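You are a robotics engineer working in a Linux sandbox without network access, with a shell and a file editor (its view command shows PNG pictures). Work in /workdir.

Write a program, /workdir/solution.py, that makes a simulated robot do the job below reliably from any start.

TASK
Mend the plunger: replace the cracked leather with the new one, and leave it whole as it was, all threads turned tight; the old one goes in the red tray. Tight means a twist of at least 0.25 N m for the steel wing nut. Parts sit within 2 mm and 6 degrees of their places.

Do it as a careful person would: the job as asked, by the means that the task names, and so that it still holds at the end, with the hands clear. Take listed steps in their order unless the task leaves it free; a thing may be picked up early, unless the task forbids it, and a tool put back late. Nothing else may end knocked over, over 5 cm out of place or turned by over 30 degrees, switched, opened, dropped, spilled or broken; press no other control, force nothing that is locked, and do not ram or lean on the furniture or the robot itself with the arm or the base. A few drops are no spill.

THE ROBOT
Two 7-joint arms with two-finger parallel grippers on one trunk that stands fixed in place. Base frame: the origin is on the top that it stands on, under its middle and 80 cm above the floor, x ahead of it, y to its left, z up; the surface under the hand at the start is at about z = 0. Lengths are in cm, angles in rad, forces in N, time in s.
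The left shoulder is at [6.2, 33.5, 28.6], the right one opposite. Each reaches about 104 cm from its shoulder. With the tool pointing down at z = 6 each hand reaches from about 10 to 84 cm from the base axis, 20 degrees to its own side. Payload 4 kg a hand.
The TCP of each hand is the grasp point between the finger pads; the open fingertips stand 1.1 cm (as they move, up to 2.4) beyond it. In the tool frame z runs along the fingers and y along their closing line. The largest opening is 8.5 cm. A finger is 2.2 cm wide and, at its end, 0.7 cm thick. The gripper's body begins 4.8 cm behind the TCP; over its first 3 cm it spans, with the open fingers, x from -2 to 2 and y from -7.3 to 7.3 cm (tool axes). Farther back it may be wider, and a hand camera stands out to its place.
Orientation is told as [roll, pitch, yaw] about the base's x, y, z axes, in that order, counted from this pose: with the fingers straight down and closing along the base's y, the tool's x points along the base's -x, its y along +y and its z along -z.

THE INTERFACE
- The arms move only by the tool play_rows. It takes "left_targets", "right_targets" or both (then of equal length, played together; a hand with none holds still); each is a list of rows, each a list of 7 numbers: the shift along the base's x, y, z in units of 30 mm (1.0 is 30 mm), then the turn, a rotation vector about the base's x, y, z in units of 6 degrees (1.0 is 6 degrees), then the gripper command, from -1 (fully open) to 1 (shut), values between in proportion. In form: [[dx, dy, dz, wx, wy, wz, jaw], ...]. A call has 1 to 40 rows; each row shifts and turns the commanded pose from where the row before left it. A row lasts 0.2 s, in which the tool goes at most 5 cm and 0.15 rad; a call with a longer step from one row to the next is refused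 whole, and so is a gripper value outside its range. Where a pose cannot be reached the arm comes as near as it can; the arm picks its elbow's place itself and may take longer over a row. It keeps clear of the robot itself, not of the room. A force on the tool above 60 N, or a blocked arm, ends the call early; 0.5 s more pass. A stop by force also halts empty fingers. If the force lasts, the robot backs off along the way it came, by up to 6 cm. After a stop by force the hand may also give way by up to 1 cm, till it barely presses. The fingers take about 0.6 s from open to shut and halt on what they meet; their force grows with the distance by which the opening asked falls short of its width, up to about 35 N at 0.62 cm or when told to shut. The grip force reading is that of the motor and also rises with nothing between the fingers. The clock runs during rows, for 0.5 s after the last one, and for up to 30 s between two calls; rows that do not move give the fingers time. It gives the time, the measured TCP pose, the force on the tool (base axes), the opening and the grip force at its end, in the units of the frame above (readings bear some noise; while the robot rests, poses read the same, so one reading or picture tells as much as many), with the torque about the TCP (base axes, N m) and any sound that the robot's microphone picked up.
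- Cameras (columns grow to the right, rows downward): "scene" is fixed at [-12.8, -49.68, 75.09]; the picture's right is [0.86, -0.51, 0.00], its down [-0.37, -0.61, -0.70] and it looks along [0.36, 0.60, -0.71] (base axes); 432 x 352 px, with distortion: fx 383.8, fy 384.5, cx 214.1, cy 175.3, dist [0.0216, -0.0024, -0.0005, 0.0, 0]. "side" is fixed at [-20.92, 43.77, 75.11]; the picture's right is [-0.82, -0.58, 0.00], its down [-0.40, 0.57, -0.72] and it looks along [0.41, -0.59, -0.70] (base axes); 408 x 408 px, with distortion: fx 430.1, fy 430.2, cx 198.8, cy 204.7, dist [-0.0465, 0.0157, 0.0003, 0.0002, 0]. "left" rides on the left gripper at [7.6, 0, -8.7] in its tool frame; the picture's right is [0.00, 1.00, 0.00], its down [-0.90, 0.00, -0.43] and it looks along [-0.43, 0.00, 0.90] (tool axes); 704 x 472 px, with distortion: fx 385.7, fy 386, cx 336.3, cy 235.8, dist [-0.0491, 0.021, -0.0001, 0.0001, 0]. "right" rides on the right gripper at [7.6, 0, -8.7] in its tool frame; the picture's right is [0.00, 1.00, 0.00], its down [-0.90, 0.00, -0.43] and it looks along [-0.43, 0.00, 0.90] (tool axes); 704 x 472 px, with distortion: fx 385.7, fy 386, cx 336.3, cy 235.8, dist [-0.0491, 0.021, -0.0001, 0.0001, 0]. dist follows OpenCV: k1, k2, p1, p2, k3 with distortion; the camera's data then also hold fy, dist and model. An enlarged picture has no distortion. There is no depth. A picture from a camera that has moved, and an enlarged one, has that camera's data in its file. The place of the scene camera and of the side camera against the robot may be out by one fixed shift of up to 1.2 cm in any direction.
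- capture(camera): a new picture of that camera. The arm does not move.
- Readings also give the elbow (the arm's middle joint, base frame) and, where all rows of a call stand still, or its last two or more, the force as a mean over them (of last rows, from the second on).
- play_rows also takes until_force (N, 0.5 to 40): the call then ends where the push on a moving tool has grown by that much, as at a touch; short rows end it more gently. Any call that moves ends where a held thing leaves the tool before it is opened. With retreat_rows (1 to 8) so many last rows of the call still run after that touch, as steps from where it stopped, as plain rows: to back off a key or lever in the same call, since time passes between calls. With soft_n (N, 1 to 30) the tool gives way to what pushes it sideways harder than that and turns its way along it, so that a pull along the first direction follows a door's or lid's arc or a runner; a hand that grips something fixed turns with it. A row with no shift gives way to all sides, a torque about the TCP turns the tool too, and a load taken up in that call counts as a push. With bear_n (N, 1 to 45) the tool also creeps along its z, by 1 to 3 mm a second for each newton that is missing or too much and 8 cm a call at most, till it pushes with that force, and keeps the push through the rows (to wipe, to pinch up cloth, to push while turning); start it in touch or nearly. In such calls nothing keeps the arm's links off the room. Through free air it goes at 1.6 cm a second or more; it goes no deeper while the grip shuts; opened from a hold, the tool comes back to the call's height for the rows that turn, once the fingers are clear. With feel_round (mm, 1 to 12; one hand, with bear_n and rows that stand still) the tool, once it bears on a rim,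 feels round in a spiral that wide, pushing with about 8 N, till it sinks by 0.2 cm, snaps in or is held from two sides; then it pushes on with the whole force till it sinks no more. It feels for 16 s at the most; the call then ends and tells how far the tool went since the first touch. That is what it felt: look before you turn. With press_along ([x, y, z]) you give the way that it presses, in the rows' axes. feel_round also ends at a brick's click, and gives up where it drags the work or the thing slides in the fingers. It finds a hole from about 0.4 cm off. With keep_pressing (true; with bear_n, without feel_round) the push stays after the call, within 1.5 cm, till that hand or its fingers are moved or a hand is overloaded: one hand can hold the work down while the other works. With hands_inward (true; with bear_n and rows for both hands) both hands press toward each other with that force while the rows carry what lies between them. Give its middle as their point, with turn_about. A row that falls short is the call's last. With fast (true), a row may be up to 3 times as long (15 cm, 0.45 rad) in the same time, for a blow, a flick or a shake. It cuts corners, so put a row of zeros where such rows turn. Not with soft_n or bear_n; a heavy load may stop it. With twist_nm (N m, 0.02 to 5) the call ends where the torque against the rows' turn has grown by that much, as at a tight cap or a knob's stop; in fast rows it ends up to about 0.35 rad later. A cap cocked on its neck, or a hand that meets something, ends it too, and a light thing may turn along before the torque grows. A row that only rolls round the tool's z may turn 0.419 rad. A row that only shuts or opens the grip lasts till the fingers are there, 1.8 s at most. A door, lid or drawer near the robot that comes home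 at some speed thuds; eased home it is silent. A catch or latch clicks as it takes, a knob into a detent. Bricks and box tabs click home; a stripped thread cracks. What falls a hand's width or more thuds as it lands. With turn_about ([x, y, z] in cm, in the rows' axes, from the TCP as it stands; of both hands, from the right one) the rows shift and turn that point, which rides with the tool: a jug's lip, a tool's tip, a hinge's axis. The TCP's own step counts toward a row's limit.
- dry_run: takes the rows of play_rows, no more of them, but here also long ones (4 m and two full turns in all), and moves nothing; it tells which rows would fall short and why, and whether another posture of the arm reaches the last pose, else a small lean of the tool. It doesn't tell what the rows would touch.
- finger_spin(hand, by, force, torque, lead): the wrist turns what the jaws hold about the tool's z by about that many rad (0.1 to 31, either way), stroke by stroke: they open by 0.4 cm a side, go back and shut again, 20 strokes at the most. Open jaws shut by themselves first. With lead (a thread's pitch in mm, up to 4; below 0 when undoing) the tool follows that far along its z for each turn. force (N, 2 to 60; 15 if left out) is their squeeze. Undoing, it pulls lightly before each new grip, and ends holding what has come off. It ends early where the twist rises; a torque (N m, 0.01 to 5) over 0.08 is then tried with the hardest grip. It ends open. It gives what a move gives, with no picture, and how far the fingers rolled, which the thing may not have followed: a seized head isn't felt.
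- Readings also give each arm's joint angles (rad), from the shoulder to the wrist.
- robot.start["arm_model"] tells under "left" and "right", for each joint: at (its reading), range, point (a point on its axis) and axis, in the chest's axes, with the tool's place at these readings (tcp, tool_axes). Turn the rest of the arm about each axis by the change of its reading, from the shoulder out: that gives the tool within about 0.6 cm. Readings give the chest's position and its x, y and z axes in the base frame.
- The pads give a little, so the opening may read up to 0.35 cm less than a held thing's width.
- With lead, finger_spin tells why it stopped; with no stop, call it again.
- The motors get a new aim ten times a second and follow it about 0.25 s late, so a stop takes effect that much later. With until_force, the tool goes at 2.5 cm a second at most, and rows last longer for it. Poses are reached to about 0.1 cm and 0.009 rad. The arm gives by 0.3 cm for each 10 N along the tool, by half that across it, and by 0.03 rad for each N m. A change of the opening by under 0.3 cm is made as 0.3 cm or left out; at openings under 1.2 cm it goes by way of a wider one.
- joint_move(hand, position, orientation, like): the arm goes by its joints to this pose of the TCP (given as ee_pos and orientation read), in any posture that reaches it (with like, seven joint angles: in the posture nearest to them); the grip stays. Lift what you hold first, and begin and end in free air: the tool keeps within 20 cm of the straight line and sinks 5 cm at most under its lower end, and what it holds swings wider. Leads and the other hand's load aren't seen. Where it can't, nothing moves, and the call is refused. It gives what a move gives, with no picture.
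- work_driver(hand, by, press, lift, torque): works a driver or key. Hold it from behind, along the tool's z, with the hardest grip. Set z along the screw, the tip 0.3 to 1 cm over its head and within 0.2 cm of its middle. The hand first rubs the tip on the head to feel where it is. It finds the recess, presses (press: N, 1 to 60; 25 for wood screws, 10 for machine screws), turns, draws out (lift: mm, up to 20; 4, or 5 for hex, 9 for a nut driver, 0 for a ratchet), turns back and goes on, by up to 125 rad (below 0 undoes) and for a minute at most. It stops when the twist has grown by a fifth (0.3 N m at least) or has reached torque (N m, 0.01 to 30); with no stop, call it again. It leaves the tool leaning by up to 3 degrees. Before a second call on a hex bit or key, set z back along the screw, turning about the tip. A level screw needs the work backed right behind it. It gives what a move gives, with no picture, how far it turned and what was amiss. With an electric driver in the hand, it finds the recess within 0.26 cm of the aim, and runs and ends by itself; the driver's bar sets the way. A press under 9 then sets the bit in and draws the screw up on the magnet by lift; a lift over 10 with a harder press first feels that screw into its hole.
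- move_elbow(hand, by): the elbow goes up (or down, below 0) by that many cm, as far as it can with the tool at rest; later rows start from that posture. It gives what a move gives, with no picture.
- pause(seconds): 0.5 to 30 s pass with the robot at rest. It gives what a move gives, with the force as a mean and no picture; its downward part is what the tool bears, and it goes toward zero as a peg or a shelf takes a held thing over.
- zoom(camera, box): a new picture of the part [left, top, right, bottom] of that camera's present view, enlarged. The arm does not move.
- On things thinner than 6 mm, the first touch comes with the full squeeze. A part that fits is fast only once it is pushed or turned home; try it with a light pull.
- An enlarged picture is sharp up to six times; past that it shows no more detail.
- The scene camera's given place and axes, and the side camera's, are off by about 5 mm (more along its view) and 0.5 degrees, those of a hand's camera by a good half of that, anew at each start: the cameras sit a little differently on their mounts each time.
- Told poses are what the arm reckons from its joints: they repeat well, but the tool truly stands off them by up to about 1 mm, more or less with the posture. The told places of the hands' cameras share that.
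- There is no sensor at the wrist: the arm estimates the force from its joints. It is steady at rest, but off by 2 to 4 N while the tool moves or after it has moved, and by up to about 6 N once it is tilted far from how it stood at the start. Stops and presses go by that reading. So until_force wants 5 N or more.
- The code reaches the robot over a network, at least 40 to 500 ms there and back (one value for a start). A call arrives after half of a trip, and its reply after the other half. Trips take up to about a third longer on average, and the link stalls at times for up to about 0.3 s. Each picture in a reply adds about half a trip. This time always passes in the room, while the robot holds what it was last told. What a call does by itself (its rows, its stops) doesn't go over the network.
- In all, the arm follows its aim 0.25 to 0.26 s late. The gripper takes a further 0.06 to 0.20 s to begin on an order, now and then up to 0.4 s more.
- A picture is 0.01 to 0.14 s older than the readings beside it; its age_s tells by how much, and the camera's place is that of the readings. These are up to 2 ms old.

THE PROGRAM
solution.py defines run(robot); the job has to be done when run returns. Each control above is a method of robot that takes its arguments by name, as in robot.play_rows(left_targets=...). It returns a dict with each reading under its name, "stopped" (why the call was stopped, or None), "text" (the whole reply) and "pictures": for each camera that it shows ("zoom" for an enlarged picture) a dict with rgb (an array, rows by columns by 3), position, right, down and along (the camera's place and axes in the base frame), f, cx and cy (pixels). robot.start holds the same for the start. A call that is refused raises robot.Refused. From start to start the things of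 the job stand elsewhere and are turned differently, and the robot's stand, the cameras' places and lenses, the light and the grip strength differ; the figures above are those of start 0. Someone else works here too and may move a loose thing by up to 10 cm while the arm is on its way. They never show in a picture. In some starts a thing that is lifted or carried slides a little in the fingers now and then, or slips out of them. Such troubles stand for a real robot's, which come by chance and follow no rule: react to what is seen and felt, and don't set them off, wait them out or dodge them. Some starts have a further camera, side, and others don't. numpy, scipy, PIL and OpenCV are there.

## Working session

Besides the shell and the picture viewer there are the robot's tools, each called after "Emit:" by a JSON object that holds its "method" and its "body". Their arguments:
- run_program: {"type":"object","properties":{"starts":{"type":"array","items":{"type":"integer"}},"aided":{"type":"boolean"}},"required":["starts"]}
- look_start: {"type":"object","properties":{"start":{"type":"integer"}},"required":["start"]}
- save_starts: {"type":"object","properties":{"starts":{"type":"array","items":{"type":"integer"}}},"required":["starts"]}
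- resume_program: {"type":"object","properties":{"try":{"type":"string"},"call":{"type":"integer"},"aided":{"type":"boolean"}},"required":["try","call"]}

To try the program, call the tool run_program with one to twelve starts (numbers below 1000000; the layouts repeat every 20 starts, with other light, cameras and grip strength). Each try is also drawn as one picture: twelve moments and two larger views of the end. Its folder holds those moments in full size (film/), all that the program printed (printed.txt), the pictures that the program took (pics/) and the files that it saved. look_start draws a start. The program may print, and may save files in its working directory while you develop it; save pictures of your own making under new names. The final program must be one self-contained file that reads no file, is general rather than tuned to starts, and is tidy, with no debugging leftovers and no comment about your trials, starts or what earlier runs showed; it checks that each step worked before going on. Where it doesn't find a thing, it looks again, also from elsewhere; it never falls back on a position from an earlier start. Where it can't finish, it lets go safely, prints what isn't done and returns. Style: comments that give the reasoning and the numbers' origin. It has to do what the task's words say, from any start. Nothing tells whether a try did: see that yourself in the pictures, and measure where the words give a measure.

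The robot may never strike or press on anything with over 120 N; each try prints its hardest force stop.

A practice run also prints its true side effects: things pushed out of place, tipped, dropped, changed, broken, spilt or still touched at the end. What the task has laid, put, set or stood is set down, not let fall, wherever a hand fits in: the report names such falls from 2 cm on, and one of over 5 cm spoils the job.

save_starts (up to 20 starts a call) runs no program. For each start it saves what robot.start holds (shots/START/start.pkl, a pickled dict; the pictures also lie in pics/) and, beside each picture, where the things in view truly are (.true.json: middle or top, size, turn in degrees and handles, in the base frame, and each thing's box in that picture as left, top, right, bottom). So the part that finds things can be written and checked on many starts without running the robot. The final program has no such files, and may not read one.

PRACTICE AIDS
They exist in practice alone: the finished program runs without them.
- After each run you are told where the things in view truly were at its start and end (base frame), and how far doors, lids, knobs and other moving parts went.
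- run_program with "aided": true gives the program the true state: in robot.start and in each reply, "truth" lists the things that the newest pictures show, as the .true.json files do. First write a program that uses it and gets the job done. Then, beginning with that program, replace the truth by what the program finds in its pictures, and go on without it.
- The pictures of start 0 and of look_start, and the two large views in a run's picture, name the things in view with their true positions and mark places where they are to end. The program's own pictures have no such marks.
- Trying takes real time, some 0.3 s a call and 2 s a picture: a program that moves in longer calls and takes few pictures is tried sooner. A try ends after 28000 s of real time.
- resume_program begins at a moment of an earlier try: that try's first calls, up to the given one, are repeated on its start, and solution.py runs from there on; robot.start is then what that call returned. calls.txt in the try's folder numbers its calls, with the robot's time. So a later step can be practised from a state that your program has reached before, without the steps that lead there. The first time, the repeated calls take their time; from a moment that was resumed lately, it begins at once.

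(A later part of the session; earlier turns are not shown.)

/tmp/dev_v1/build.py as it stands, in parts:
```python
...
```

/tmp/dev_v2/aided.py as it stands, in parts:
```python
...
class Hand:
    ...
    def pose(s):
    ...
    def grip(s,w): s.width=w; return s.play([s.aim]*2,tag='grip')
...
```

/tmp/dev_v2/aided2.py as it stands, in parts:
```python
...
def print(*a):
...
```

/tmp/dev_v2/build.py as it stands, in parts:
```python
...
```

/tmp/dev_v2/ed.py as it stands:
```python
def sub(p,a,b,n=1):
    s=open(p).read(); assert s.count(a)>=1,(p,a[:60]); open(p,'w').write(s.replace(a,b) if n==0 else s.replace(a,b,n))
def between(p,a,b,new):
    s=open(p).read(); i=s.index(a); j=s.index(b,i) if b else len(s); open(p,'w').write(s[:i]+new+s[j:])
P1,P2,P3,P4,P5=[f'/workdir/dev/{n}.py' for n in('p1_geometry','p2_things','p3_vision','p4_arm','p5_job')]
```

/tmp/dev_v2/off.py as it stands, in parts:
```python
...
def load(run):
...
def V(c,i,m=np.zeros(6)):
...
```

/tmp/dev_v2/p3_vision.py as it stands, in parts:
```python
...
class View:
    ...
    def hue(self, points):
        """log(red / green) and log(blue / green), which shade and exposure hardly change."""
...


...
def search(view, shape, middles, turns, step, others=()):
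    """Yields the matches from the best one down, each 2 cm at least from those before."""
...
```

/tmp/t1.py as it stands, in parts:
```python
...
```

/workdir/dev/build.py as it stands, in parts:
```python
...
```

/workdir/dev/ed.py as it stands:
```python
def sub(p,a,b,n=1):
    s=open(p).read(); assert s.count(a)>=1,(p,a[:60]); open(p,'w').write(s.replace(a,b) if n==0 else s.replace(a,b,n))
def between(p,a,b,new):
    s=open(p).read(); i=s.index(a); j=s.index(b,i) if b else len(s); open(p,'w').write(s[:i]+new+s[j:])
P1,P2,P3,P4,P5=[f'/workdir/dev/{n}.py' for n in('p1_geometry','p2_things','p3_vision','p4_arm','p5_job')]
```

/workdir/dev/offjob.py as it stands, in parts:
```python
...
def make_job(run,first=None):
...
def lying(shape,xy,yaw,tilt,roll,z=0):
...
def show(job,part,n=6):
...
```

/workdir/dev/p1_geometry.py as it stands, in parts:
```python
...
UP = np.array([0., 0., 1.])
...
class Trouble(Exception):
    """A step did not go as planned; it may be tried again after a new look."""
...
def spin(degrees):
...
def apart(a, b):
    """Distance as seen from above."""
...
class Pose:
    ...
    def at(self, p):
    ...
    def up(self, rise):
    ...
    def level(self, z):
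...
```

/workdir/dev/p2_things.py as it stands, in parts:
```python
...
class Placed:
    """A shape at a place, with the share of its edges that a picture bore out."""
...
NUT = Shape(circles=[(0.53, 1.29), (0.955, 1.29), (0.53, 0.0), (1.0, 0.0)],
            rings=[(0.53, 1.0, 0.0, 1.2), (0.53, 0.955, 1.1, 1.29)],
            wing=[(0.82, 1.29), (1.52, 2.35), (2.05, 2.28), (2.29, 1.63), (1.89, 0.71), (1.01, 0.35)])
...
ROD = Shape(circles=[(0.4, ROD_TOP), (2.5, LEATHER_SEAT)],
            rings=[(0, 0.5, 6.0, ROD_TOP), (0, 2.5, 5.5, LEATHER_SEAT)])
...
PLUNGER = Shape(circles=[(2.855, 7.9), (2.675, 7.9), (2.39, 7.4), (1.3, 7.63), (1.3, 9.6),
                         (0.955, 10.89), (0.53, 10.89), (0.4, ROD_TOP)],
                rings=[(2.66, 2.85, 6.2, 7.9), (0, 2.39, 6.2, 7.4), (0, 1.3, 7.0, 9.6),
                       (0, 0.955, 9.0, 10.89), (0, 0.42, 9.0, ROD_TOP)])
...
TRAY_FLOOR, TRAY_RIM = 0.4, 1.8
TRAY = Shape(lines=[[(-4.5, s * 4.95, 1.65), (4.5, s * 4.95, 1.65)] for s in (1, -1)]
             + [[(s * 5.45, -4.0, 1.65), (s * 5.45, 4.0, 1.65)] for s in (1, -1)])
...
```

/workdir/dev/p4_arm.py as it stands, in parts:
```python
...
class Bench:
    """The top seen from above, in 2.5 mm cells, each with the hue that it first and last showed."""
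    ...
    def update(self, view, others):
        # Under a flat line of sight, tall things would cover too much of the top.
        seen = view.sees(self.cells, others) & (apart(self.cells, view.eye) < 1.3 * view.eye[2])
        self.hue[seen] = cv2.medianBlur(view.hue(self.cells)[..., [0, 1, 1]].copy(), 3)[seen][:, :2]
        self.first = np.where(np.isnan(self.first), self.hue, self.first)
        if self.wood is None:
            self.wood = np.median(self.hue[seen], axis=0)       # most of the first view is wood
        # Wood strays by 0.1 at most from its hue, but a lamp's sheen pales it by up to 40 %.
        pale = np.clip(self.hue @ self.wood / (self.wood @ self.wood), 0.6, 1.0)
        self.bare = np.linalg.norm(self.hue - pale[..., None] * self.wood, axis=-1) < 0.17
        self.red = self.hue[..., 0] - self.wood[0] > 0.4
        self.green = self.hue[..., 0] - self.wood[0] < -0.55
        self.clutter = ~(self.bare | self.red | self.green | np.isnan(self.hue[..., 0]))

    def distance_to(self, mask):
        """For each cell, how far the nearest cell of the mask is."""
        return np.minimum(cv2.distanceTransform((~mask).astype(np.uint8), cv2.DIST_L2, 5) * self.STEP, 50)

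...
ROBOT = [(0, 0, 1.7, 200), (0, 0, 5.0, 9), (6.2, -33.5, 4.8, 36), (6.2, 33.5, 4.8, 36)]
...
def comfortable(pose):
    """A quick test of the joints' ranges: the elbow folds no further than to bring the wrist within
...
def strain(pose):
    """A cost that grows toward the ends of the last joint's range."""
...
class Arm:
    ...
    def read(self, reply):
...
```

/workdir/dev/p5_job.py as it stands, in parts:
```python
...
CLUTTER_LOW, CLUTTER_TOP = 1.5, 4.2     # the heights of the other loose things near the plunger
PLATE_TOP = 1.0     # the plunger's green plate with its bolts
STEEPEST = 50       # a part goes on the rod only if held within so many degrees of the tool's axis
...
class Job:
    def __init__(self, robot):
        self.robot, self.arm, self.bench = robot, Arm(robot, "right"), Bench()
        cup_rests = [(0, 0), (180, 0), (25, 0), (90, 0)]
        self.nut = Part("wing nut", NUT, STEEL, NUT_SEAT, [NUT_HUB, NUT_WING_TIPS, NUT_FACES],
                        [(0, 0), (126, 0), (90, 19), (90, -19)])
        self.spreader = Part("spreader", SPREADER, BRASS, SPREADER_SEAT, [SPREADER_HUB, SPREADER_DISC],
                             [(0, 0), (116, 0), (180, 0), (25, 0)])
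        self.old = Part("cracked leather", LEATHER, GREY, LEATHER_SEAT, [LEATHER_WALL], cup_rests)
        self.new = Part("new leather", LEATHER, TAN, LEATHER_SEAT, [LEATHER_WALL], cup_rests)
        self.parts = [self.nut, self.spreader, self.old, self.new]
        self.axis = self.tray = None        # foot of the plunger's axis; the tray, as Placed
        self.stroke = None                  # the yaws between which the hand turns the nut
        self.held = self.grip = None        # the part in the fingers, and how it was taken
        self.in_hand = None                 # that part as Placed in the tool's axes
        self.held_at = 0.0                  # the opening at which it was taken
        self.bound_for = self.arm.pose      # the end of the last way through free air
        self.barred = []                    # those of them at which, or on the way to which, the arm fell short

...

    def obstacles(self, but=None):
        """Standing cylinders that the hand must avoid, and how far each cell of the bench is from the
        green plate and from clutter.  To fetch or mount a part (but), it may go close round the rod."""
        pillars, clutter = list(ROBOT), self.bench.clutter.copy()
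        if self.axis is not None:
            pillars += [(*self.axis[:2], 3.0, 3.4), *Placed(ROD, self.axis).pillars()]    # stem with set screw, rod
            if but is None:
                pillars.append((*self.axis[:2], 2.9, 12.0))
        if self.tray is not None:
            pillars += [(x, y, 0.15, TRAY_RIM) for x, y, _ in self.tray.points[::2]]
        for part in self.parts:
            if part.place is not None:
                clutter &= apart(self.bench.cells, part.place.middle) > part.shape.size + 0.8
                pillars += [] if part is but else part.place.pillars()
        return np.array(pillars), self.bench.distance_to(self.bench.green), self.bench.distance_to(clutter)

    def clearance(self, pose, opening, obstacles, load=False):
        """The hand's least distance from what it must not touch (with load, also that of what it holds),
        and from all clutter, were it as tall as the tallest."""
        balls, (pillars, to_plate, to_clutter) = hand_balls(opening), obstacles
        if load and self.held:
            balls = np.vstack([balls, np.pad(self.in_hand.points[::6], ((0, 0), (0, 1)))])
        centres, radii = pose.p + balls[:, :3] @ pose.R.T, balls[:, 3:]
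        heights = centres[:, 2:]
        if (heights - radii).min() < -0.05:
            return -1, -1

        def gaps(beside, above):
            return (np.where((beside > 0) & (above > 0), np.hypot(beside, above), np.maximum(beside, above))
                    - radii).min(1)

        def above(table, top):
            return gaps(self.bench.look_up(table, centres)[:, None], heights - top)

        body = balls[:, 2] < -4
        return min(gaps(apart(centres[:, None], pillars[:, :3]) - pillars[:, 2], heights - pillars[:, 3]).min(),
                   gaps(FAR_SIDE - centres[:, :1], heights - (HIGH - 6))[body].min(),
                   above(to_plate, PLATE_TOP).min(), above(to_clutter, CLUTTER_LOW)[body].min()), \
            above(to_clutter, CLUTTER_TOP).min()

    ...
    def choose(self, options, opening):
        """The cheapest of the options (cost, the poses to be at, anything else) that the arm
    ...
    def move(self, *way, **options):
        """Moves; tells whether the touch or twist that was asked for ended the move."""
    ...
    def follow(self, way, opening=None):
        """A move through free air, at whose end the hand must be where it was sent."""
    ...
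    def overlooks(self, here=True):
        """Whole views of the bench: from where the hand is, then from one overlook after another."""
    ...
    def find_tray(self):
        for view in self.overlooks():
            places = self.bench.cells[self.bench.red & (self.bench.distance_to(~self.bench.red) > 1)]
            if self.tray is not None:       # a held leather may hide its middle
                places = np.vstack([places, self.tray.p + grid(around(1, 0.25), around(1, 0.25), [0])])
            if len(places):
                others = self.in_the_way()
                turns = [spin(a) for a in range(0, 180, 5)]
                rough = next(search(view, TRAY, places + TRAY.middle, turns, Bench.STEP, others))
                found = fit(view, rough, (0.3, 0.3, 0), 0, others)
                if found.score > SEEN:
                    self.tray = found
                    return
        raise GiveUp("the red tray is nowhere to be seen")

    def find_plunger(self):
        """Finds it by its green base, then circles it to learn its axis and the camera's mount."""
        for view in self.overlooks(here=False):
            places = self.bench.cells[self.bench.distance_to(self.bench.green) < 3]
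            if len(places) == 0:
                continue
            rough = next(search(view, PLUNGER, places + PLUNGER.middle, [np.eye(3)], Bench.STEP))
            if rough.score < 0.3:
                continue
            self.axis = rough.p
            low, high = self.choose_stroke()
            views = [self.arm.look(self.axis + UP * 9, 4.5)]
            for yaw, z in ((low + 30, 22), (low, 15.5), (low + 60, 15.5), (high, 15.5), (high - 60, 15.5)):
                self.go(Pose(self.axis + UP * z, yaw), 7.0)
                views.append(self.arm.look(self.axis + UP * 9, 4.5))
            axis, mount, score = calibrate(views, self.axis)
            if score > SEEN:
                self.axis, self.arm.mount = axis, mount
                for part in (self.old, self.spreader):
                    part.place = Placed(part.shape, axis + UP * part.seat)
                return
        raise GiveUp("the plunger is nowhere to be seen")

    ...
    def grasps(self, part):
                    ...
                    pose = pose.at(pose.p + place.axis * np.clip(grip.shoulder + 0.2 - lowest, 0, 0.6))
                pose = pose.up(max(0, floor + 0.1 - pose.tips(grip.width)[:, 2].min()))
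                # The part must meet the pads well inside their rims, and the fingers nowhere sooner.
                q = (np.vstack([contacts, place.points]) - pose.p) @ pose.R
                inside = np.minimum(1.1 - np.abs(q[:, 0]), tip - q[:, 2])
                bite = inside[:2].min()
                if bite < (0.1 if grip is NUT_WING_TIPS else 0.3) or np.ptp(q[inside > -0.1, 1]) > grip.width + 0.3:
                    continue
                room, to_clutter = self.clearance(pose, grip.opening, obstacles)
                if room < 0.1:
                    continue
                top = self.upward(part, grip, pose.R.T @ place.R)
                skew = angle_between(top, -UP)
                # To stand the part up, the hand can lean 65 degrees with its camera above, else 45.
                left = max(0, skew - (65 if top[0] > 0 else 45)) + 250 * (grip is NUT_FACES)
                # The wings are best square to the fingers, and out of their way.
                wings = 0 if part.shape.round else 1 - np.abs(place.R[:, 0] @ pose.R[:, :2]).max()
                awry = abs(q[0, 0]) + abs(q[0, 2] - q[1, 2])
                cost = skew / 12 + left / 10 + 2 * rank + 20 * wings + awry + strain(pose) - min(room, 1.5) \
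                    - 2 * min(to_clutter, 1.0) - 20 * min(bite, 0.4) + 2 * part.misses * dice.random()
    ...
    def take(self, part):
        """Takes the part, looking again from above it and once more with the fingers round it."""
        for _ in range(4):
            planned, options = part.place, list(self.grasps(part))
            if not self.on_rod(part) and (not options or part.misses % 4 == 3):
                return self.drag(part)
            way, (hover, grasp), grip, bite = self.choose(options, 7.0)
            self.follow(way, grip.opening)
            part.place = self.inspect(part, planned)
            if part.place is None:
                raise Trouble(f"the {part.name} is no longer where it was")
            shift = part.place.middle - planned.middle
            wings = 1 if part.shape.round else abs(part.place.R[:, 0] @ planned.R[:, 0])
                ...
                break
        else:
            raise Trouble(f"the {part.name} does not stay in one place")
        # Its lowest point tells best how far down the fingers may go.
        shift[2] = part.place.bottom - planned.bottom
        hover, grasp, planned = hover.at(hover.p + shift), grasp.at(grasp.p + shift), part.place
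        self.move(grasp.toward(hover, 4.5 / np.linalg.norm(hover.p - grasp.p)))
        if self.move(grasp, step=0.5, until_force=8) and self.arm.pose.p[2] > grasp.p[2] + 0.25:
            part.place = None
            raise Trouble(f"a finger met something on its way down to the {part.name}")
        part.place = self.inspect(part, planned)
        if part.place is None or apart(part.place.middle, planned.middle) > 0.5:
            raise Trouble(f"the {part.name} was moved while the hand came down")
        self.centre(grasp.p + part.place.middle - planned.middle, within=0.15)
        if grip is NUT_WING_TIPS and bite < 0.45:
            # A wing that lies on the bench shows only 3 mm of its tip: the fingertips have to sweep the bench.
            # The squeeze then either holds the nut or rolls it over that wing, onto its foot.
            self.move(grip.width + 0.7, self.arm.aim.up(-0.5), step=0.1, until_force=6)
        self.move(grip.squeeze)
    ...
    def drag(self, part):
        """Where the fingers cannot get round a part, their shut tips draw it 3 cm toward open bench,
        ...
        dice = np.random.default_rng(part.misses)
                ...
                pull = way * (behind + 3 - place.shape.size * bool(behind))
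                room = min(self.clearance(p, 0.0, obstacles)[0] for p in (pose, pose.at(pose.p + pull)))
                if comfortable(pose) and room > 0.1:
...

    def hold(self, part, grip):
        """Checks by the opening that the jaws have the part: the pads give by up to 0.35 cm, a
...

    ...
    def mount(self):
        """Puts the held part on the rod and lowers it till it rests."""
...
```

View /workdir/pics/m1.png

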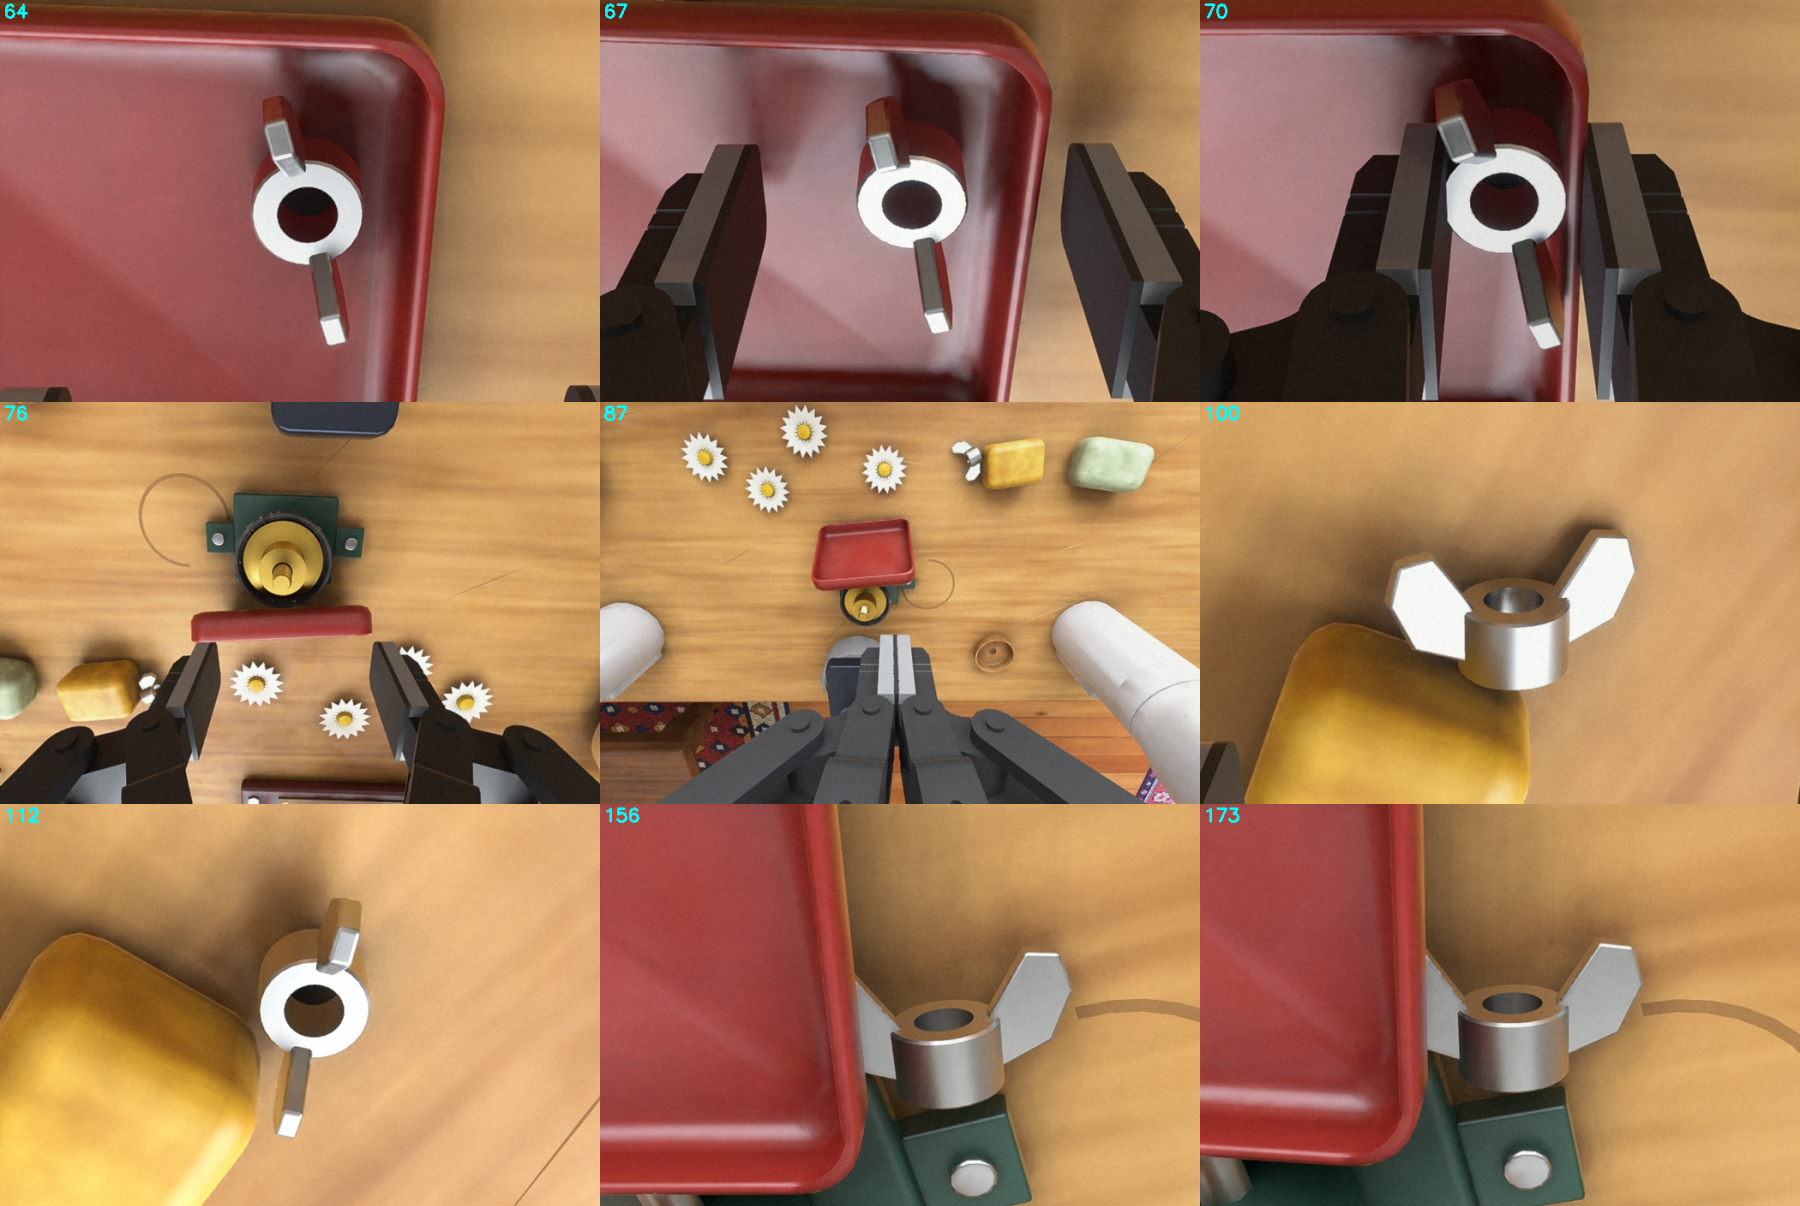

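```bash
cd /workdir && python - <<'E'
exec(open('/workdir/dev/ed.py').read())
between(P4,"        # Wood strays by 0.1","    def distance_to",'''        (self.bare, self.red, self.green, self.clutter), first = self.sort(self.hue), self.sort(self.first)
        self.old_clutter = first[-1]

    def sort(self, hue):
        """Which cells are bare wood, red (the tray), green (the plunger's base) or something else.
        Wood strays by 0.1 at most from its hue, but a lamp's sheen pales it by up to 40 %."""
        pale = np.clip(hue @ self.wood / (self.wood @ self.wood), 0.6, 1.0)
        bare = np.linalg.norm(hue - pale[..., None] * self.wood, axis=-1) < 0.17
        red, green = hue[..., 0] - self.wood[0] > 0.4, hue[..., 0] - self.wood[0] < -0.55
        return bare, red, green, ~(bare | red | green | np.isnan(hue[..., 0]))

''')
sub(P5,"""                clutter &= apart(self.bench.cells, part.place.middle) > part.shape.size + 0.8
""","""                # What shows round a part is that part, unless it was there before the part fell.
                clutter &= (apart(self.bench.cells, part.place.middle) > part.shape.size + 0.8) \\
                    | (self.bench.old_clutter & part.fell & (part is not self.new))
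""")
sub(P5,"""                room, to_clutter = self.clearance(pose, grip.opening, obstacles)
                if room < 0.1:
                    continue
""","""                # All along their way in, the fingers must be free: else they might pinch the tray's wall, too.
                room, to_clutter = np.min([self.clearance(pose, opening, obstacles)
                                           for opening in np.arange(grip.opening, grip.width, -1.1)], axis=0)
                if room < 0.1:
                    continue
""")
sub(P5,"""            part.place = None
            raise Trouble(f"a finger met something on its way down to the {part.name}")""","""            part.place = None
            self.barred.append(hover)
            raise Trouble(f"a finger met something on its way down to the {part.name}")""")
sub(P5,"# those of them at which, or on the way to which, the arm fell short","# those of them that came to nothing: the arm fell short, or touched")
between(P5,"                room = min(self.clearance(p, 0.0, obstacles)[0]","    def hold(",'''                room, to_clutter = np.min([self.clearance(pose.at(pose.p + share * pull), 0.0, obstacles)
                                           for share in (0, 0.25, 0.5, 0.75, 1)], axis=0)
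                if comfortable(pose) and room > 0.1:
                    cost = abs(veer) / 45 + abs(pitch) / 20 + strain(pose) - min(room, 1.5) + 3 * (not behind) \\
                        - 3 * min(to_clutter, 1.0) + part.misses * dice.random()
                    options.append((cost, [pose.up(8), pose, pose.at(pose.p + pull)], pull, behind))
        way, (hover, pose, _), pull, behind = self.choose(options, 0.0)
        self.follow(way, 0.0)
        part.place, part.fell, part.misses = None, True, part.misses + 1
        self.move(pose.up(4.5))
        touched = self.move(pose.up(0 if behind else -1), step=0.4, until_force=6)
        if touched and self.arm.pose.p[2] - pose.p[2] > (0.3 if behind else np.ptp(place.points[:, 2]) / 2 + 0.3):
            self.barred.append(hover)
            raise Trouble(f"the fingers came down on something beside the {part.name}")
        self.move(self.arm.aim.at(self.arm.aim.p + pull), step=0.4, **{"until_force": 12} if behind else {"bear_n": 6})
        self.arm.aim = self.arm.pose
        self.move(self.arm.aim.at(self.arm.aim.p - 0.2 * pull + UP * 0.5), self.arm.aim.level(17))

''')
E
cat > /tmp/t2.py <<'E'
exec(open('/workdir/dev/offjob.py').read())
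ims=[]
for run in ('015_start1','018_start17'):
    job=make_job(run); b=job.bench
    im=np.zeros((*b.bare.shape,3),np.uint8); im[b.bare]=(120,170,220); im[b.red]=(0,0,255); im[b.green]=(0,160,0); im[b.clutter]=(255,255,255); im[b.old_clutter&~b.clutter]=(255,120,0)
    ims.append(cv2.resize(im[::-1,::-1],None,fx=2.5,fy=2.5,interpolation=0))
cv2.imwrite('/workdir/pics/m1.png',np.hstack(ims))
job=make_job('015_start1'); job.nut.fell=True
for args in (((10.7,16.3),17,0,0,.4),((28.6,-13.8),29,90,19),((30,-15.4),115,0,0),((18,-7.1),73,126,0)):
    job.nut.place=lying(NUT,*args); print(args); show(job,job.nut,3)
E
python /tmp/t2.py
```

```text
((10.7, 16.3), 17, 0, 0, 0.4)
0 options 0.1 s
((28.6, -13.8), 29, 90, 19)
4 options 0.1 s
  16.1 4.6 yaw -61 lean [0. 0.] bite 0.15 skew 90 
  20.0 4.6 yaw -241 lean [-22. -12.] bite 0.10 skew 115 cam
  21.3 4.6 yaw -61 lean [-22. -12.] bite 0.10 skew 115 
((30, -15.4), 115, 0, 0)
7 options 0.1 s
  -3.8 2.0 yaw -50 lean [-8. -6.] bite 0.50 skew 10 
  -3.5 2.0 yaw -50 lean [-11. -10.] bite 0.43 skew 15 
  -2.2 2.0 yaw -50 lean [-15. -13.] bite 0.36 skew 20 
((18, -7.1), 73, 126, 0)
34 options 0.1 s
  7.6 4.6 yaw -197 lean [1. 5.] bite 0.40 skew 121 cam
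  7.9 4.6 yaw -197 lean [ 4. 14.] bite 0.39 skew 111 cam
  8.0 4.6 yaw -197 lean [ 3. 10.] bite 0.32 skew 116 cam
```

View /workdir/pics/m1.png

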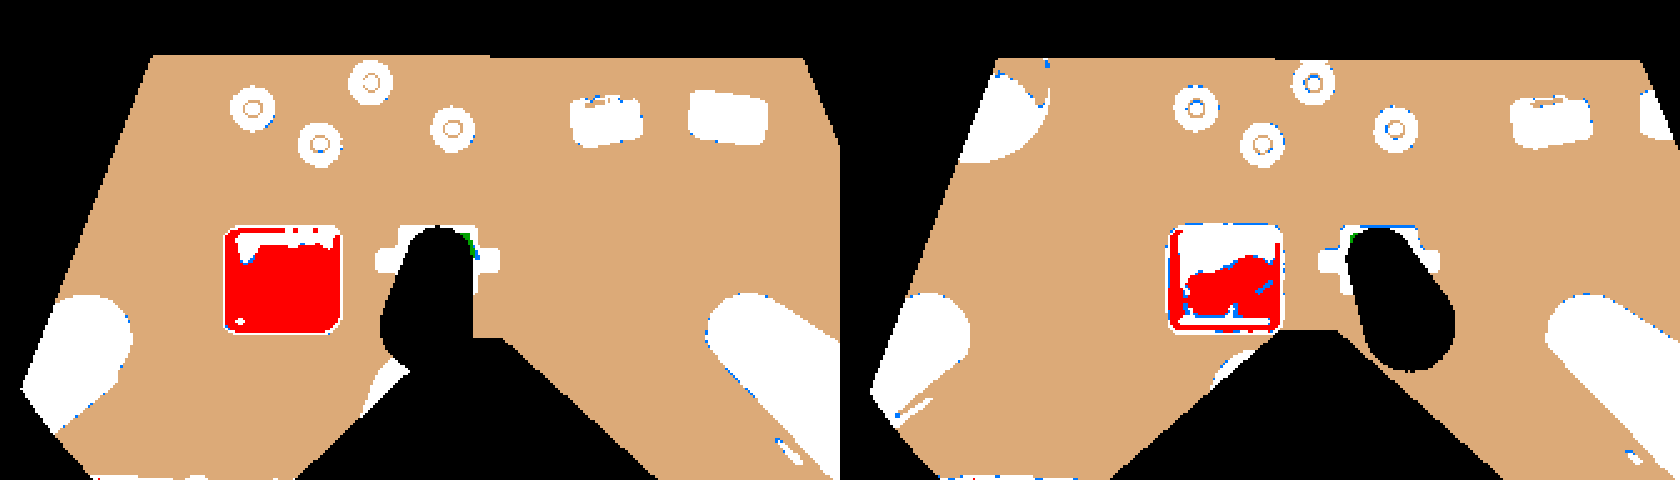

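```bash
cd /workdir && python - <<'E'
exec(open('/workdir/dev/ed.py').read())
between(P4,"        (self.bare, self.red, self.green, self.clutter)","    def distance_to",'''        self.bare, self.first_bare = self.is_wood(self.hue), self.is_wood(self.first)
        self.red = self.hue[..., 0] - self.wood[0] > 0.4
        self.covered = ~(self.bare | np.isnan(self.hue[..., 0]))

    def is_wood(self, hue):
        """Wood strays by 0.1 at most from its hue, but a lamp's sheen pales it by up to 40 %."""
        pale = np.clip(hue @ self.wood / (self.wood @ self.wood), 0.6, 1.0)
        return np.linalg.norm(hue - pale[..., None] * self.wood, axis=-1) < 0.17

''')
between(P5,"    def obstacles(","    def clearance(",'''    def obstacles(self, but=None):
        """Standing cylinders that the hand must avoid, and how far each cell of the bench is from the
        plunger's plate and from clutter.  To fetch or mount a part (but), it may go close round the rod."""
        bench, pillars = self.bench, list(ROBOT)
        clutter, plate = bench.covered.copy(), np.zeros_like(bench.covered)
        if self.axis is not None:
            pillars += [(*self.axis[:2], 3.0, 3.4), *Placed(ROD, self.axis).pillars()]    # stem with set screw, rod
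            if but is None:
                pillars.append((*self.axis[:2], 2.9, 12.0))
            plate = (apart(bench.cells, self.axis) < PLATE_REACH) & ~bench.bare & ~bench.first_bare
        if self.tray is not None:
            pillars += [(x, y, 0.15, TRAY_RIM) for x, y, _ in self.tray.points[::2]]
            clutter &= np.abs((bench.cells - self.tray.p) @ self.tray.R).max(-1) > 6.5
        for part in self.parts:
            if part.place is not None:
                # What shows round a part is that part, unless it was there before the part fell.
                clutter &= (apart(bench.cells, part.place.middle) > part.shape.size + 0.8) \\
                    | ~bench.first_bare & (part.fell and part is not self.new)
                pillars += [] if part is but else part.place.pillars()
        return np.array(pillars), bench.distance_to(plate), bench.distance_to(clutter & ~plate)

''')
sub(P5,"PLATE_TOP = 1.0     # the plunger's green plate with its bolts","PLATE_TOP, PLATE_REACH = 1.0, 6.8       # the plunger's green plate with its lugs and bolts")
sub(P5,"places = self.bench.cells[self.bench.red & (self.bench.distance_to(~self.bench.red) > 1)]",
 "red = self.bench.distance_to(~self.bench.red) > 0.8\n            places = self.bench.cells[(self.bench.distance_to(red) < 4) & ~self.bench.bare]     # glare may pale much of it")
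between(P5,"            if self.tray is not None:       # a held leather may hide","            if len(places):","")
between(P5,'        """Finds it by its green base',"            if rough.score < 0.3:",'''        """Finds its circles among all that is not wood, then goes round it to learn its axis and the camera's mount."""
        for view in self.overlooks(here=False):
            places = self.bench.cells[self.bench.distance_to(self.bench.covered) < 1]
            rough = next(search(view, PLUNGER, places + PLUNGER.middle, [np.eye(3)], Bench.STEP))
''')
sub(P5,"part.misses % 4 == 3","part.misses % 3 == 2")
E
grep -n "green\|clutter" dev/p*.py | grep -v to_clutter; cat > /tmp/t2.py <<'E'
exec(open('/workdir/dev/offjob.py').read())
import os
for run in sorted(os.listdir('/workdir/runs')):
    if not os.path.exists(f'/workdir/runs/{run}/calls.pkl') or run[:3]>'018': continue
    try: c=load(run)
    except Exception as e: continue
    idx=[i for i,(n,k,r) in enumerate(c[:40]) if n=='zoom' and k['box'][2]-k['box'][0]>690][:1]
    for i in idx:
        v=V(c,i); b=Bench(); b.update(v,[]); t=time.time()
        places=b.cells[b.distance_to(b.covered)<1]
        g=list(islice(search(v,PLUNGER,places+PLUNGER.middle,[np.eye(3)],Bench.STEP),3)); t1=time.time()-t
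        red=b.distance_to(~b.red)>0.8; pl=b.cells[(b.distance_to(red)<4)&~b.bare]; t=time.time()
        tr=list(islice(search(v,TRAY,pl+TRAY.middle,[spin(a) for a in range(0,180,5)],Bench.STEP),2)) if len(pl) else []
        print(run,i,len(places),[(x.p[:2],round(x.score,2)) for x in g],'%.1f'%t1,'| tray',len(pl),[(x.p[:2],round(x.score,2)) for x in tr],'%.1f'%(time.time()-t))
E
python /tmp/t2.py | sed 's/array//g;s/np.float64//g'
```

```text
dev/p3_vision.py:73:        """1 on a clear edge of that direction, falling off over blur pixels; 0 on average in clutter."""
dev/p3_vision.py:96:        """log(red / green) and log(blue / green), which shade and exposure hardly change."""
dev/p5_job.py:11:# 0.7.  Among thousands of turns tried on clutter the best may reach 0.57, so only above SURE is a search over.
dev/p5_job.py:14:PLATE_TOP, PLATE_REACH = 1.0, 6.8       # the plunger's green plate with its lugs and bolts
dev/p5_job.py:48:        plunger's plate and from clutter.  To fetch or mount a part (but), it may go close round the rod."""
dev/p5_job.py:50:        clutter, plate = bench.covered.copy(), np.zeros_like(bench.covered)
dev/p5_job.py:58:            clutter &= np.abs((bench.cells - self.tray.p) @ self.tray.R).max(-1) > 6.5
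dev/p5_job.py:62:                clutter &= (apart(bench.cells, part.place.middle) > part.shape.size + 0.8) \
dev/p5_job.py:65:        return np.array(pillars), bench.distance_to(plate), bench.distance_to(clutter & ~plate)
dev/p5_job.py:69:        and from all clutter, were it as tall as the tallest."""
013_start0 3 13832 [(([13.75, -1.75]), (0.51)), (([ 27.75, -16.25]), (0.17)), (([2.25, 1.5 ]), (0.14))] 0.1 | tray 2116 [(([12.25, 13.5 ]), (0.58)), (([14. , 12.5]), (0.34))] 0.3
014_start0 3 13757 [(([13.75, -1.75]), (0.51)), (([ 27.5 , -15.75]), (0.17)), (([2.25, 1.5 ]), (0.16))] 0.1 | tray 2115 [(([12.25, 13.5 ]), (0.58)), (([14. , 12.5]), (0.33))] 0.3
015_start1 3 13709 [(([14.  , -2.25]), (0.57)), (([2.75, 1.  ]), (0.16)), (([ 27.5 , -15.25]), (0.16))] 0.1 | tray 2036 [(([12.5, 12.5]), (0.49)), (([10.5, 12.5]), (0.21))] 0.3
016_start17 3 3165 [(([ 28.25, -36.5 ]), (0.16)), (([ 28.25, -27.75]), (0.14)), (([ 28. , -38.5]), (0.11))] 0.0 | tray 0 [] 0.0
017_start17 3 14197 [(([ 14.25, -12.25]), (0.49)), (([2.75, 1.25]), (0.17)), (([10.  , -9.25]), (0.16))] 0.1 | tray 1994 [(([12.5,  3. ]), (0.68)), (([14.5,  2.5]), (0.3))] 0.3
017_start5 3 14149 [(([14.25, -1.75]), (0.52)), (([3.25, 1.25]), (0.17)), (([ 28. , -15.5]), (0.16))] 0.1 | tray 2066 [(([12.75, 13.25]), (0.51)), (([14.5 , 12.25]), (0.28))] 0.3
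018_start17 3 14136 [(([ 14.  , -12.25]), (0.5)), (([2.75, 1.5 ]), (0.17)), (([10. , -9.5]), (0.16))] 0.1 | tray 1987 [(([12.5,  3. ]), (0.65)), (([10.5,  3. ]), (0.27))] 0.3
```

```bash
cd /workdir && python /tmp/t1.py | head -9 && python dev/build.py dev
```

```text
015_start1 [14.01 -2.    0.  ] [array([22.25,  2.25]), array([21.5 , -8.25]), array([22., 16.]), array([ 26.75, -11.25]), array([21., 22.]), array([14. , 24.5])]
0 90 19 grip 4.6 bite 0.15 skew 90     -> [22.25  2.25] -90.0 tilt 50.0 lean [-40.   0.] 0.4s
0 126 0 grip 4.6 bite 0.49 skew 126     -> [22.25  2.25] -90.0 tilt 90.0 lean [-36.  -0.] 0.5s
90 90 19 grip 4.6 bite 0.15 skew 90 cam -> [ 26.75 -11.25] -180.0 tilt 30.0 lean [ -0. -60.] 0.4s
90 126 0 grip 4.6 bite 0.45 skew 121 cam -> [22. 16.] -180.0 tilt 80.0 lean [ -0. -41.] 0.5s
180 90 19 grip 4.6 bite 0.10 skew 65 cam -> [14.  24.5] -90.0 tilt 20.0 lean [45. -0.] 0.4s
180 126 0 grip 4.6 bite 0.30 skew 81 cam -> [14.  24.5] -90.0 tilt 30.0 lean [51. -0.] 0.4s
270 90 19 grip 4.6 bite 0.15 skew 90 cam -> [22. 16.] -165.0 tilt 30.0 lean [ 16. -58.] 0.4s
270 126 0 grip 4.6 bite 0.49 skew 126 cam -> [22. 16.] -180.0 tilt 80.0 lean [ -0. -46.] 0.5s
```

Emit:
{"method": "run_program", "body": {"starts": [28,33,44]}}

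```text
start 28: the program ran to its end; ended at 515 s after 249 calls; force stops 0; side effects: none; picture: runs/025_start28/film.png
truly, at the start (base frame, cm): new leather middle [11.3, -17.0, 0.9], turned 95.0 degrees; brass spreader middle [9.0, 3.0, 8.1], turned -90.0 degrees; steel wing nut middle [9.0, 3.0, 10.8], turned -90.0 degrees; cracked leather middle [9.0, 3.0, 7.1], turned -90.0 degrees; scrap tray top [7.5, 18.0, 0.4], turned -90.0 degrees; flower press crank middle [38.1, 11.0, 28.4], turned to 0.0 degrees (shut 0.0, open 1800.0); flower press platen middle [44.0, 11.0, 11.5], slid to 0.0 (shut 0.0, open 8.6); walnut middle [41.0, 35.0, 1.4], turned 110.0 degrees; daisy head middle [24.0, 21.0, 0.7], turned -90.0 degrees; walnut middle [41.0, 42.0, 1.4], turned 70.0 degrees; nutcracker lever middle [48.9, 59.0, 20.8], turned to 0.0 degrees (shut 0.0, open 93.0); 20 gram weight middle [36.0, -18.0, 1.0], turned -90.0 degrees; kernel dish middle [26.0, 40.0, 2.1], turned -90.0 degrees; daisy head middle [26.5, 9.5, 0.7], turned -10.0 degrees; daisy head middle [20.5, 14.5, 0.7], turned -50.0 degrees; 20 gram weight middle [36.0, -23.5, 1.0], turned -90.0 degrees
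truly, at the end (base frame, cm): new leather middle [9.0, 3.0, 7.0], turned 20.0 degrees; brass spreader middle [9.0, 3.0, 8.1], turned -105.0 degrees; steel wing nut middle [9.0, 3.0, 10.8], turned -144.0 degrees; cracked leather middle [7.6, 18.2, 1.3], turned -104.0 degrees; scrap tray top [7.5, 18.0, 0.4], turned -90.0 degrees; flower press crank middle [38.1, 11.0, 28.4], turned to 0.0 degrees (shut 0.0, open 1800.0); nutcracker lever middle [48.9, 59.0, 20.8], turned to 0.0 degrees (shut 0.0, open 93.0); beeswax block middle [23.0, -13.0, 1.9], turned -80.0 degrees; daisy head middle [22.0, 1.5, 0.7], turned 30.0 degrees; flower press platen middle [44.0, 11.0, 11.5], slid to 0.0 (shut 0.0, open 8.6); daisy head middle [26.5, 9.5, 0.7], turned -10.0 degrees; olive soap cake middle [23.0, -24.0, 2.0], turned -98.0 degrees; 20 gram weight middle [36.0, -18.0, 1.0], turned -90.0 degrees; daisy head middle [20.5, 14.5, 0.7], turned -50.0 degrees; 20 gram weight middle [36.0, -23.5, 1.0], turned -90.0 degrees; daisy head middle [24.0, 21.0, 0.7], turned -90.0 degrees
truly, parts that move: flower press crank turns from 0 (shut) to 1800 (open) degrees: 0 at the start, 0 to 0 on the way, 0 at the end; flower press platen slides from 0 (shut) to 86 (open) mm: 0 at the start, 0 to 0 on the way, 0 at the end; nutcracker lever turns from 0 (shut) to 93 (open) degrees: 0 at the start, 0 to 0 on the way, 0 at the end
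Trouble: the wing nut slipped out of the fingers
Trouble: the jaws did not close on the wing nut as they should
The wing nut is seated and was turned with 0.69 N m.
The plunger is mended and the cracked leather lies in the red tray.

start 33: the program ran to its end; ended at 470 s after 216 calls; force stops 0; side effects: none; picture: runs/025_start33/film.png
truly, at the start (base frame, cm): new leather middle [14.8, -21.0, 0.9], turned -168.0 degrees; brass spreader middle [14.0, -7.0, 8.1], turned -90.0 degrees; steel wing nut middle [14.0, -7.0, 10.8], turned -90.0 degrees; cracked leather middle [14.0, -7.0, 7.1], turned -90.0 degrees; scrap tray top [12.5, 8.0, 0.4], turned -90.0 degrees; flower press crank middle [43.0, 1.0, 28.4], turned to 0.0 degrees (shut 0.0, open 1800.0); flower press platen middle [49.0, 1.0, 11.5], slid to 0.0 (shut 0.0, open 8.6); 100 gram weight middle [41.0, -44.5, 1.8], turned -90.0 degrees; 200 gram weight middle [41.0, -50.0, 2.2], turned -90.0 degrees; 50 gram weight middle [41.0, -39.0, 1.4], turned -90.0 degrees; 20 gram weight middle [41.0, -33.5, 1.0], turned -90.0 degrees; 20 gram weight middle [41.0, -28.0, 1.0], turned -90.0 degrees; olive soap cake middle [28.0, -34.0, 2.0], turned -98.0 degrees; daisy head middle [31.5, -0.5, 0.7], turned -10.0 degrees; beeswax block middle [28.0, -23.0, 1.9], turned -80.0 degrees; daisy head middle [27.0, -8.5, 0.7], turned 30.0 degrees
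truly, at the end (base frame, cm): new leather middle [13.9, -7.0, 7.0], turned -164.0 degrees; brass spreader middle [14.0, -7.0, 8.1], turned -106.0 degrees; steel wing nut middle [14.0, -7.0, 10.8], turned -84.0 degrees; cracked leather middle [12.5, 8.0, 1.3], turned -59.0 degrees; scrap tray top [12.5, 8.0, 0.4], turned -90.0 degrees; flower press crank middle [43.0, 1.0, 28.4], turned to 0.0 degrees (shut 0.0, open 1800.0); nutcracker lever middle [53.8, 49.0, 20.8], turned to 0.0 degrees (shut 0.0, open 93.0); daisy head middle [27.0, -8.5, 0.7], turned 30.0 degrees; daisy head middle [25.5, 4.5, 0.7], turned -50.0 degrees; daisy head middle [31.5, -0.5, 0.7], turned -10.0 degrees; flower press platen middle [49.0, 1.0, 11.5], slid to 0.0 (shut 0.0, open 8.6); red tray middle [12.5, 8.0, 0.9], turned -90.0 degrees; beeswax block middle [28.0, -23.0, 1.9], turned -80.0 degrees; daisy head middle [29.0, 11.0, 0.7], turned -90.0 degrees; olive soap cake middle [28.0, -34.0, 2.0], turned -98.0 degrees; kernel dish middle [31.0, 30.0, 2.1], turned -90.0 degrees
truly, parts that move: flower press crank turns from 0 (shut) to 1800 (open) degrees: 0 at the start, 0 to 0 on the way, 0 at the end; flower press platen slides from 0 (shut) to 86 (open) mm: 0 at the start, 0 to 0 on the way, 0 at the end; nutcracker lever turns from 0 (shut) to 93 (open) degrees: 0 at the start, 0 to 0 on the way, 0 at the end
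Trouble: the wing nut was moved while the hand came down
The wing nut is seated and was turned with 0.60 N m.
The plunger is mended and the cracked leather lies in the red tray.

start 44: the program ran to its end; ended at 434 s after 204 calls; force stops 0; side effects: none; picture: runs/025_start44/film.png
truly, at the start (base frame, cm): new leather middle [5.4, -14.0, 0.9], turned 138.0 degrees; brass spreader middle [14.0, -2.0, 8.1], turned -90.0 degrees; steel wing nut middle [14.0, -2.0, 10.8], turned -90.0 degrees; cracked leather middle [14.0, -2.0, 7.1], turned -90.0 degrees; scrap tray top [12.5, 13.0, 0.4], turned -90.0 degrees; flower press crank middle [43.0, 6.0, 28.4], turned to 0.0 degrees (shut 0.0, open 1800.0); flower press platen middle [49.0, 6.0, 11.5], slid to 0.0 (shut 0.0, open 8.6); 20 gram weight middle [41.0, -23.0, 1.0], turned -90.0 degrees; 20 gram weight middle [41.0, -28.5, 1.0], turned -90.0 degrees; 50 gram weight middle [41.0, -34.0, 1.4], turned -90.0 degrees; 100 gram weight middle [41.0, -39.5, 1.8], turned -90.0 degrees; beeswax block middle [28.0, -18.0, 1.9], turned -80.0 degrees; olive soap cake middle [28.0, -29.0, 2.0], turned -98.0 degrees; 200 gram weight middle [41.0, -45.0, 2.2], turned -90.0 degrees; daisy head middle [29.0, 16.0, 0.7], turned -90.0 degrees; daisy head middle [31.5, 4.5, 0.7], turned -10.0 degrees
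truly, at the end (base frame, cm): new leather middle [14.0, -2.0, 7.0], turned 138.0 degrees; brass spreader middle [14.0, -2.0, 8.1], turned -105.0 degrees; steel wing nut middle [14.0, -2.0, 10.8], turned -111.0 degrees; cracked leather middle [12.6, 13.1, 1.3], turned -59.0 degrees; scrap tray top [12.5, 13.0, 0.4], turned -90.0 degrees; flower press crank middle [43.0, 6.0, 28.4], turned to 0.0 degrees (shut 0.0, open 1800.0); nutcracker lever middle [53.9, 54.0, 20.8], turned to 0.0 degrees (shut 0.0, open 93.0); daisy head middle [27.0, -3.5, 0.7], turned 30.0 degrees; beeswax block middle [28.0, -18.0, 1.9], turned -80.0 degrees; daisy head middle [31.5, 4.5, 0.7], turned -10.0 degrees; daisy head middle [25.5, 9.5, 0.7], turned -50.0 degrees; flower press platen middle [49.0, 6.0, 11.5], slid to 0.0 (shut 0.0, open 8.6); red tray middle [12.5, 13.0, 0.9], turned -90.0 degrees; daisy head middle [29.0, 16.0, 0.7], turned -90.0 degrees; olive soap cake middle [28.0, -29.0, 2.0], turned -98.0 degrees; 20 gram weight middle [41.0, -23.0, 1.0], turned -90.0 degrees
truly, parts that move: flower press crank turns from 0 (shut) to 1800 (open) degrees: 0 at the start, 0 to 0 on the way, 0 at the end; flower press platen slides from 0 (shut) to 86 (open) mm: 0 at the start, 0 to 0 on the way, 0 at the end; nutcracker lever turns from 0 (shut) to 93 (open) degrees: 0 at the start, 0 to 0 on the way, 0 at the end
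The wing nut is seated and was turned with 0.93 N m.
The plunger is mended and the cracked leather lies in the red tray.
```

```bash
cd /workdir; for r in 025_start28 025_start33 025_start44; do echo "== $r"; grep -vE "^ *[0-9]+ t[0-9]" runs/$r/steps.txt | grep -E "inspect|in hand|fallen|rod end|tray|plunger|##|dry" | sed -E 's/tool \[[^]]*\]//; s/ +/ /g' | cut -c1-110 | awk '{ if (match($0,/score [0-9.]+/)) { s=substr($0,RSTART+6,RLENGTH-6); if (s<0.6) print } else print }'; done
```

```text
== 025_start28
 plunger [8.97 3. 0. ] [0.16 0.25 0.18] [ 0.37 0.23 -0.21] (-220, -40)
81 inspect cracked leather mid[8.99 3.02 7.08] tilt 0.2 yaw -0 score 0.55 best 0.56 
84 in hand cracked leather mid[ 8.99 3. 13.22] tilt 0.3 yaw 0 score 0.56 skew 0.4 
89 in hand cracked leather mid[ 7.53 18.08 5.66] tilt 0.1 yaw -22 score 0.58 skew 0.4 
 rod end [ 9. 3.02 11.2 ] [ 0.03 0.01 11.2 ] yaw -135 score 0.46
113 in hand new leather mid[8.98 2.98 7.09] tilt 0.2 yaw -75 score 0.55 skew 20.2 
## Trouble: the wing nut slipped out of the fingers
159 inspect_rod wing nut None best 0.15 
169 inspect_rod wing nut None best 0.10 
## Trouble: the jaws did not close on the wing nut as they should
182 inspect_rod wing nut None best 0.12 
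 rod end [ 8.96 3.05 11.2 ] [-0.01 0.05 11.2 ] yaw -45 score 0.58
## The wing nut is seated and was turned with 0.69 N m.
247 inspect cracked leather mid[ 7.55 18.21 1.29] tilt 0.1 yaw -22 score 0.54 best 0.54 
## The plunger is mended and the cracked leather lies in the red tray.
== 025_start33
 plunger [13.99 -6.98 0. ] [ 0.28 0.34 -0.2 ] [-0.01 0.05 0.09] (-180, 0)
 rod end [14.04 -6.99 11.2 ] [ 0.06 -0.01 11.2 ] yaw -120 score 0.47
150 inspect wing nut None best 0.05 
## Trouble: the wing nut was moved while the hand came down
## The wing nut is seated and was turned with 0.60 N m.
## The plunger is mended and the cracked leather lies in the red tray.
== 025_start44
 plunger [14.03 -1.95 0. ] [ 0.41 0.01 -0.07] [-0.04 -0.15 0.16] (-210, -30)
 tray mid[12.39 13.21 1.65] tilt 0.0 yaw 90 score 0.58
 rod end [14.03 -1.96 11.2 ] [-0. -0.01 11.2 ] yaw -105 score 0.52
## The wing nut is seated and was turned with 0.93 N m.
## The plunger is mended and the cracked leather lies in the red tray.
```

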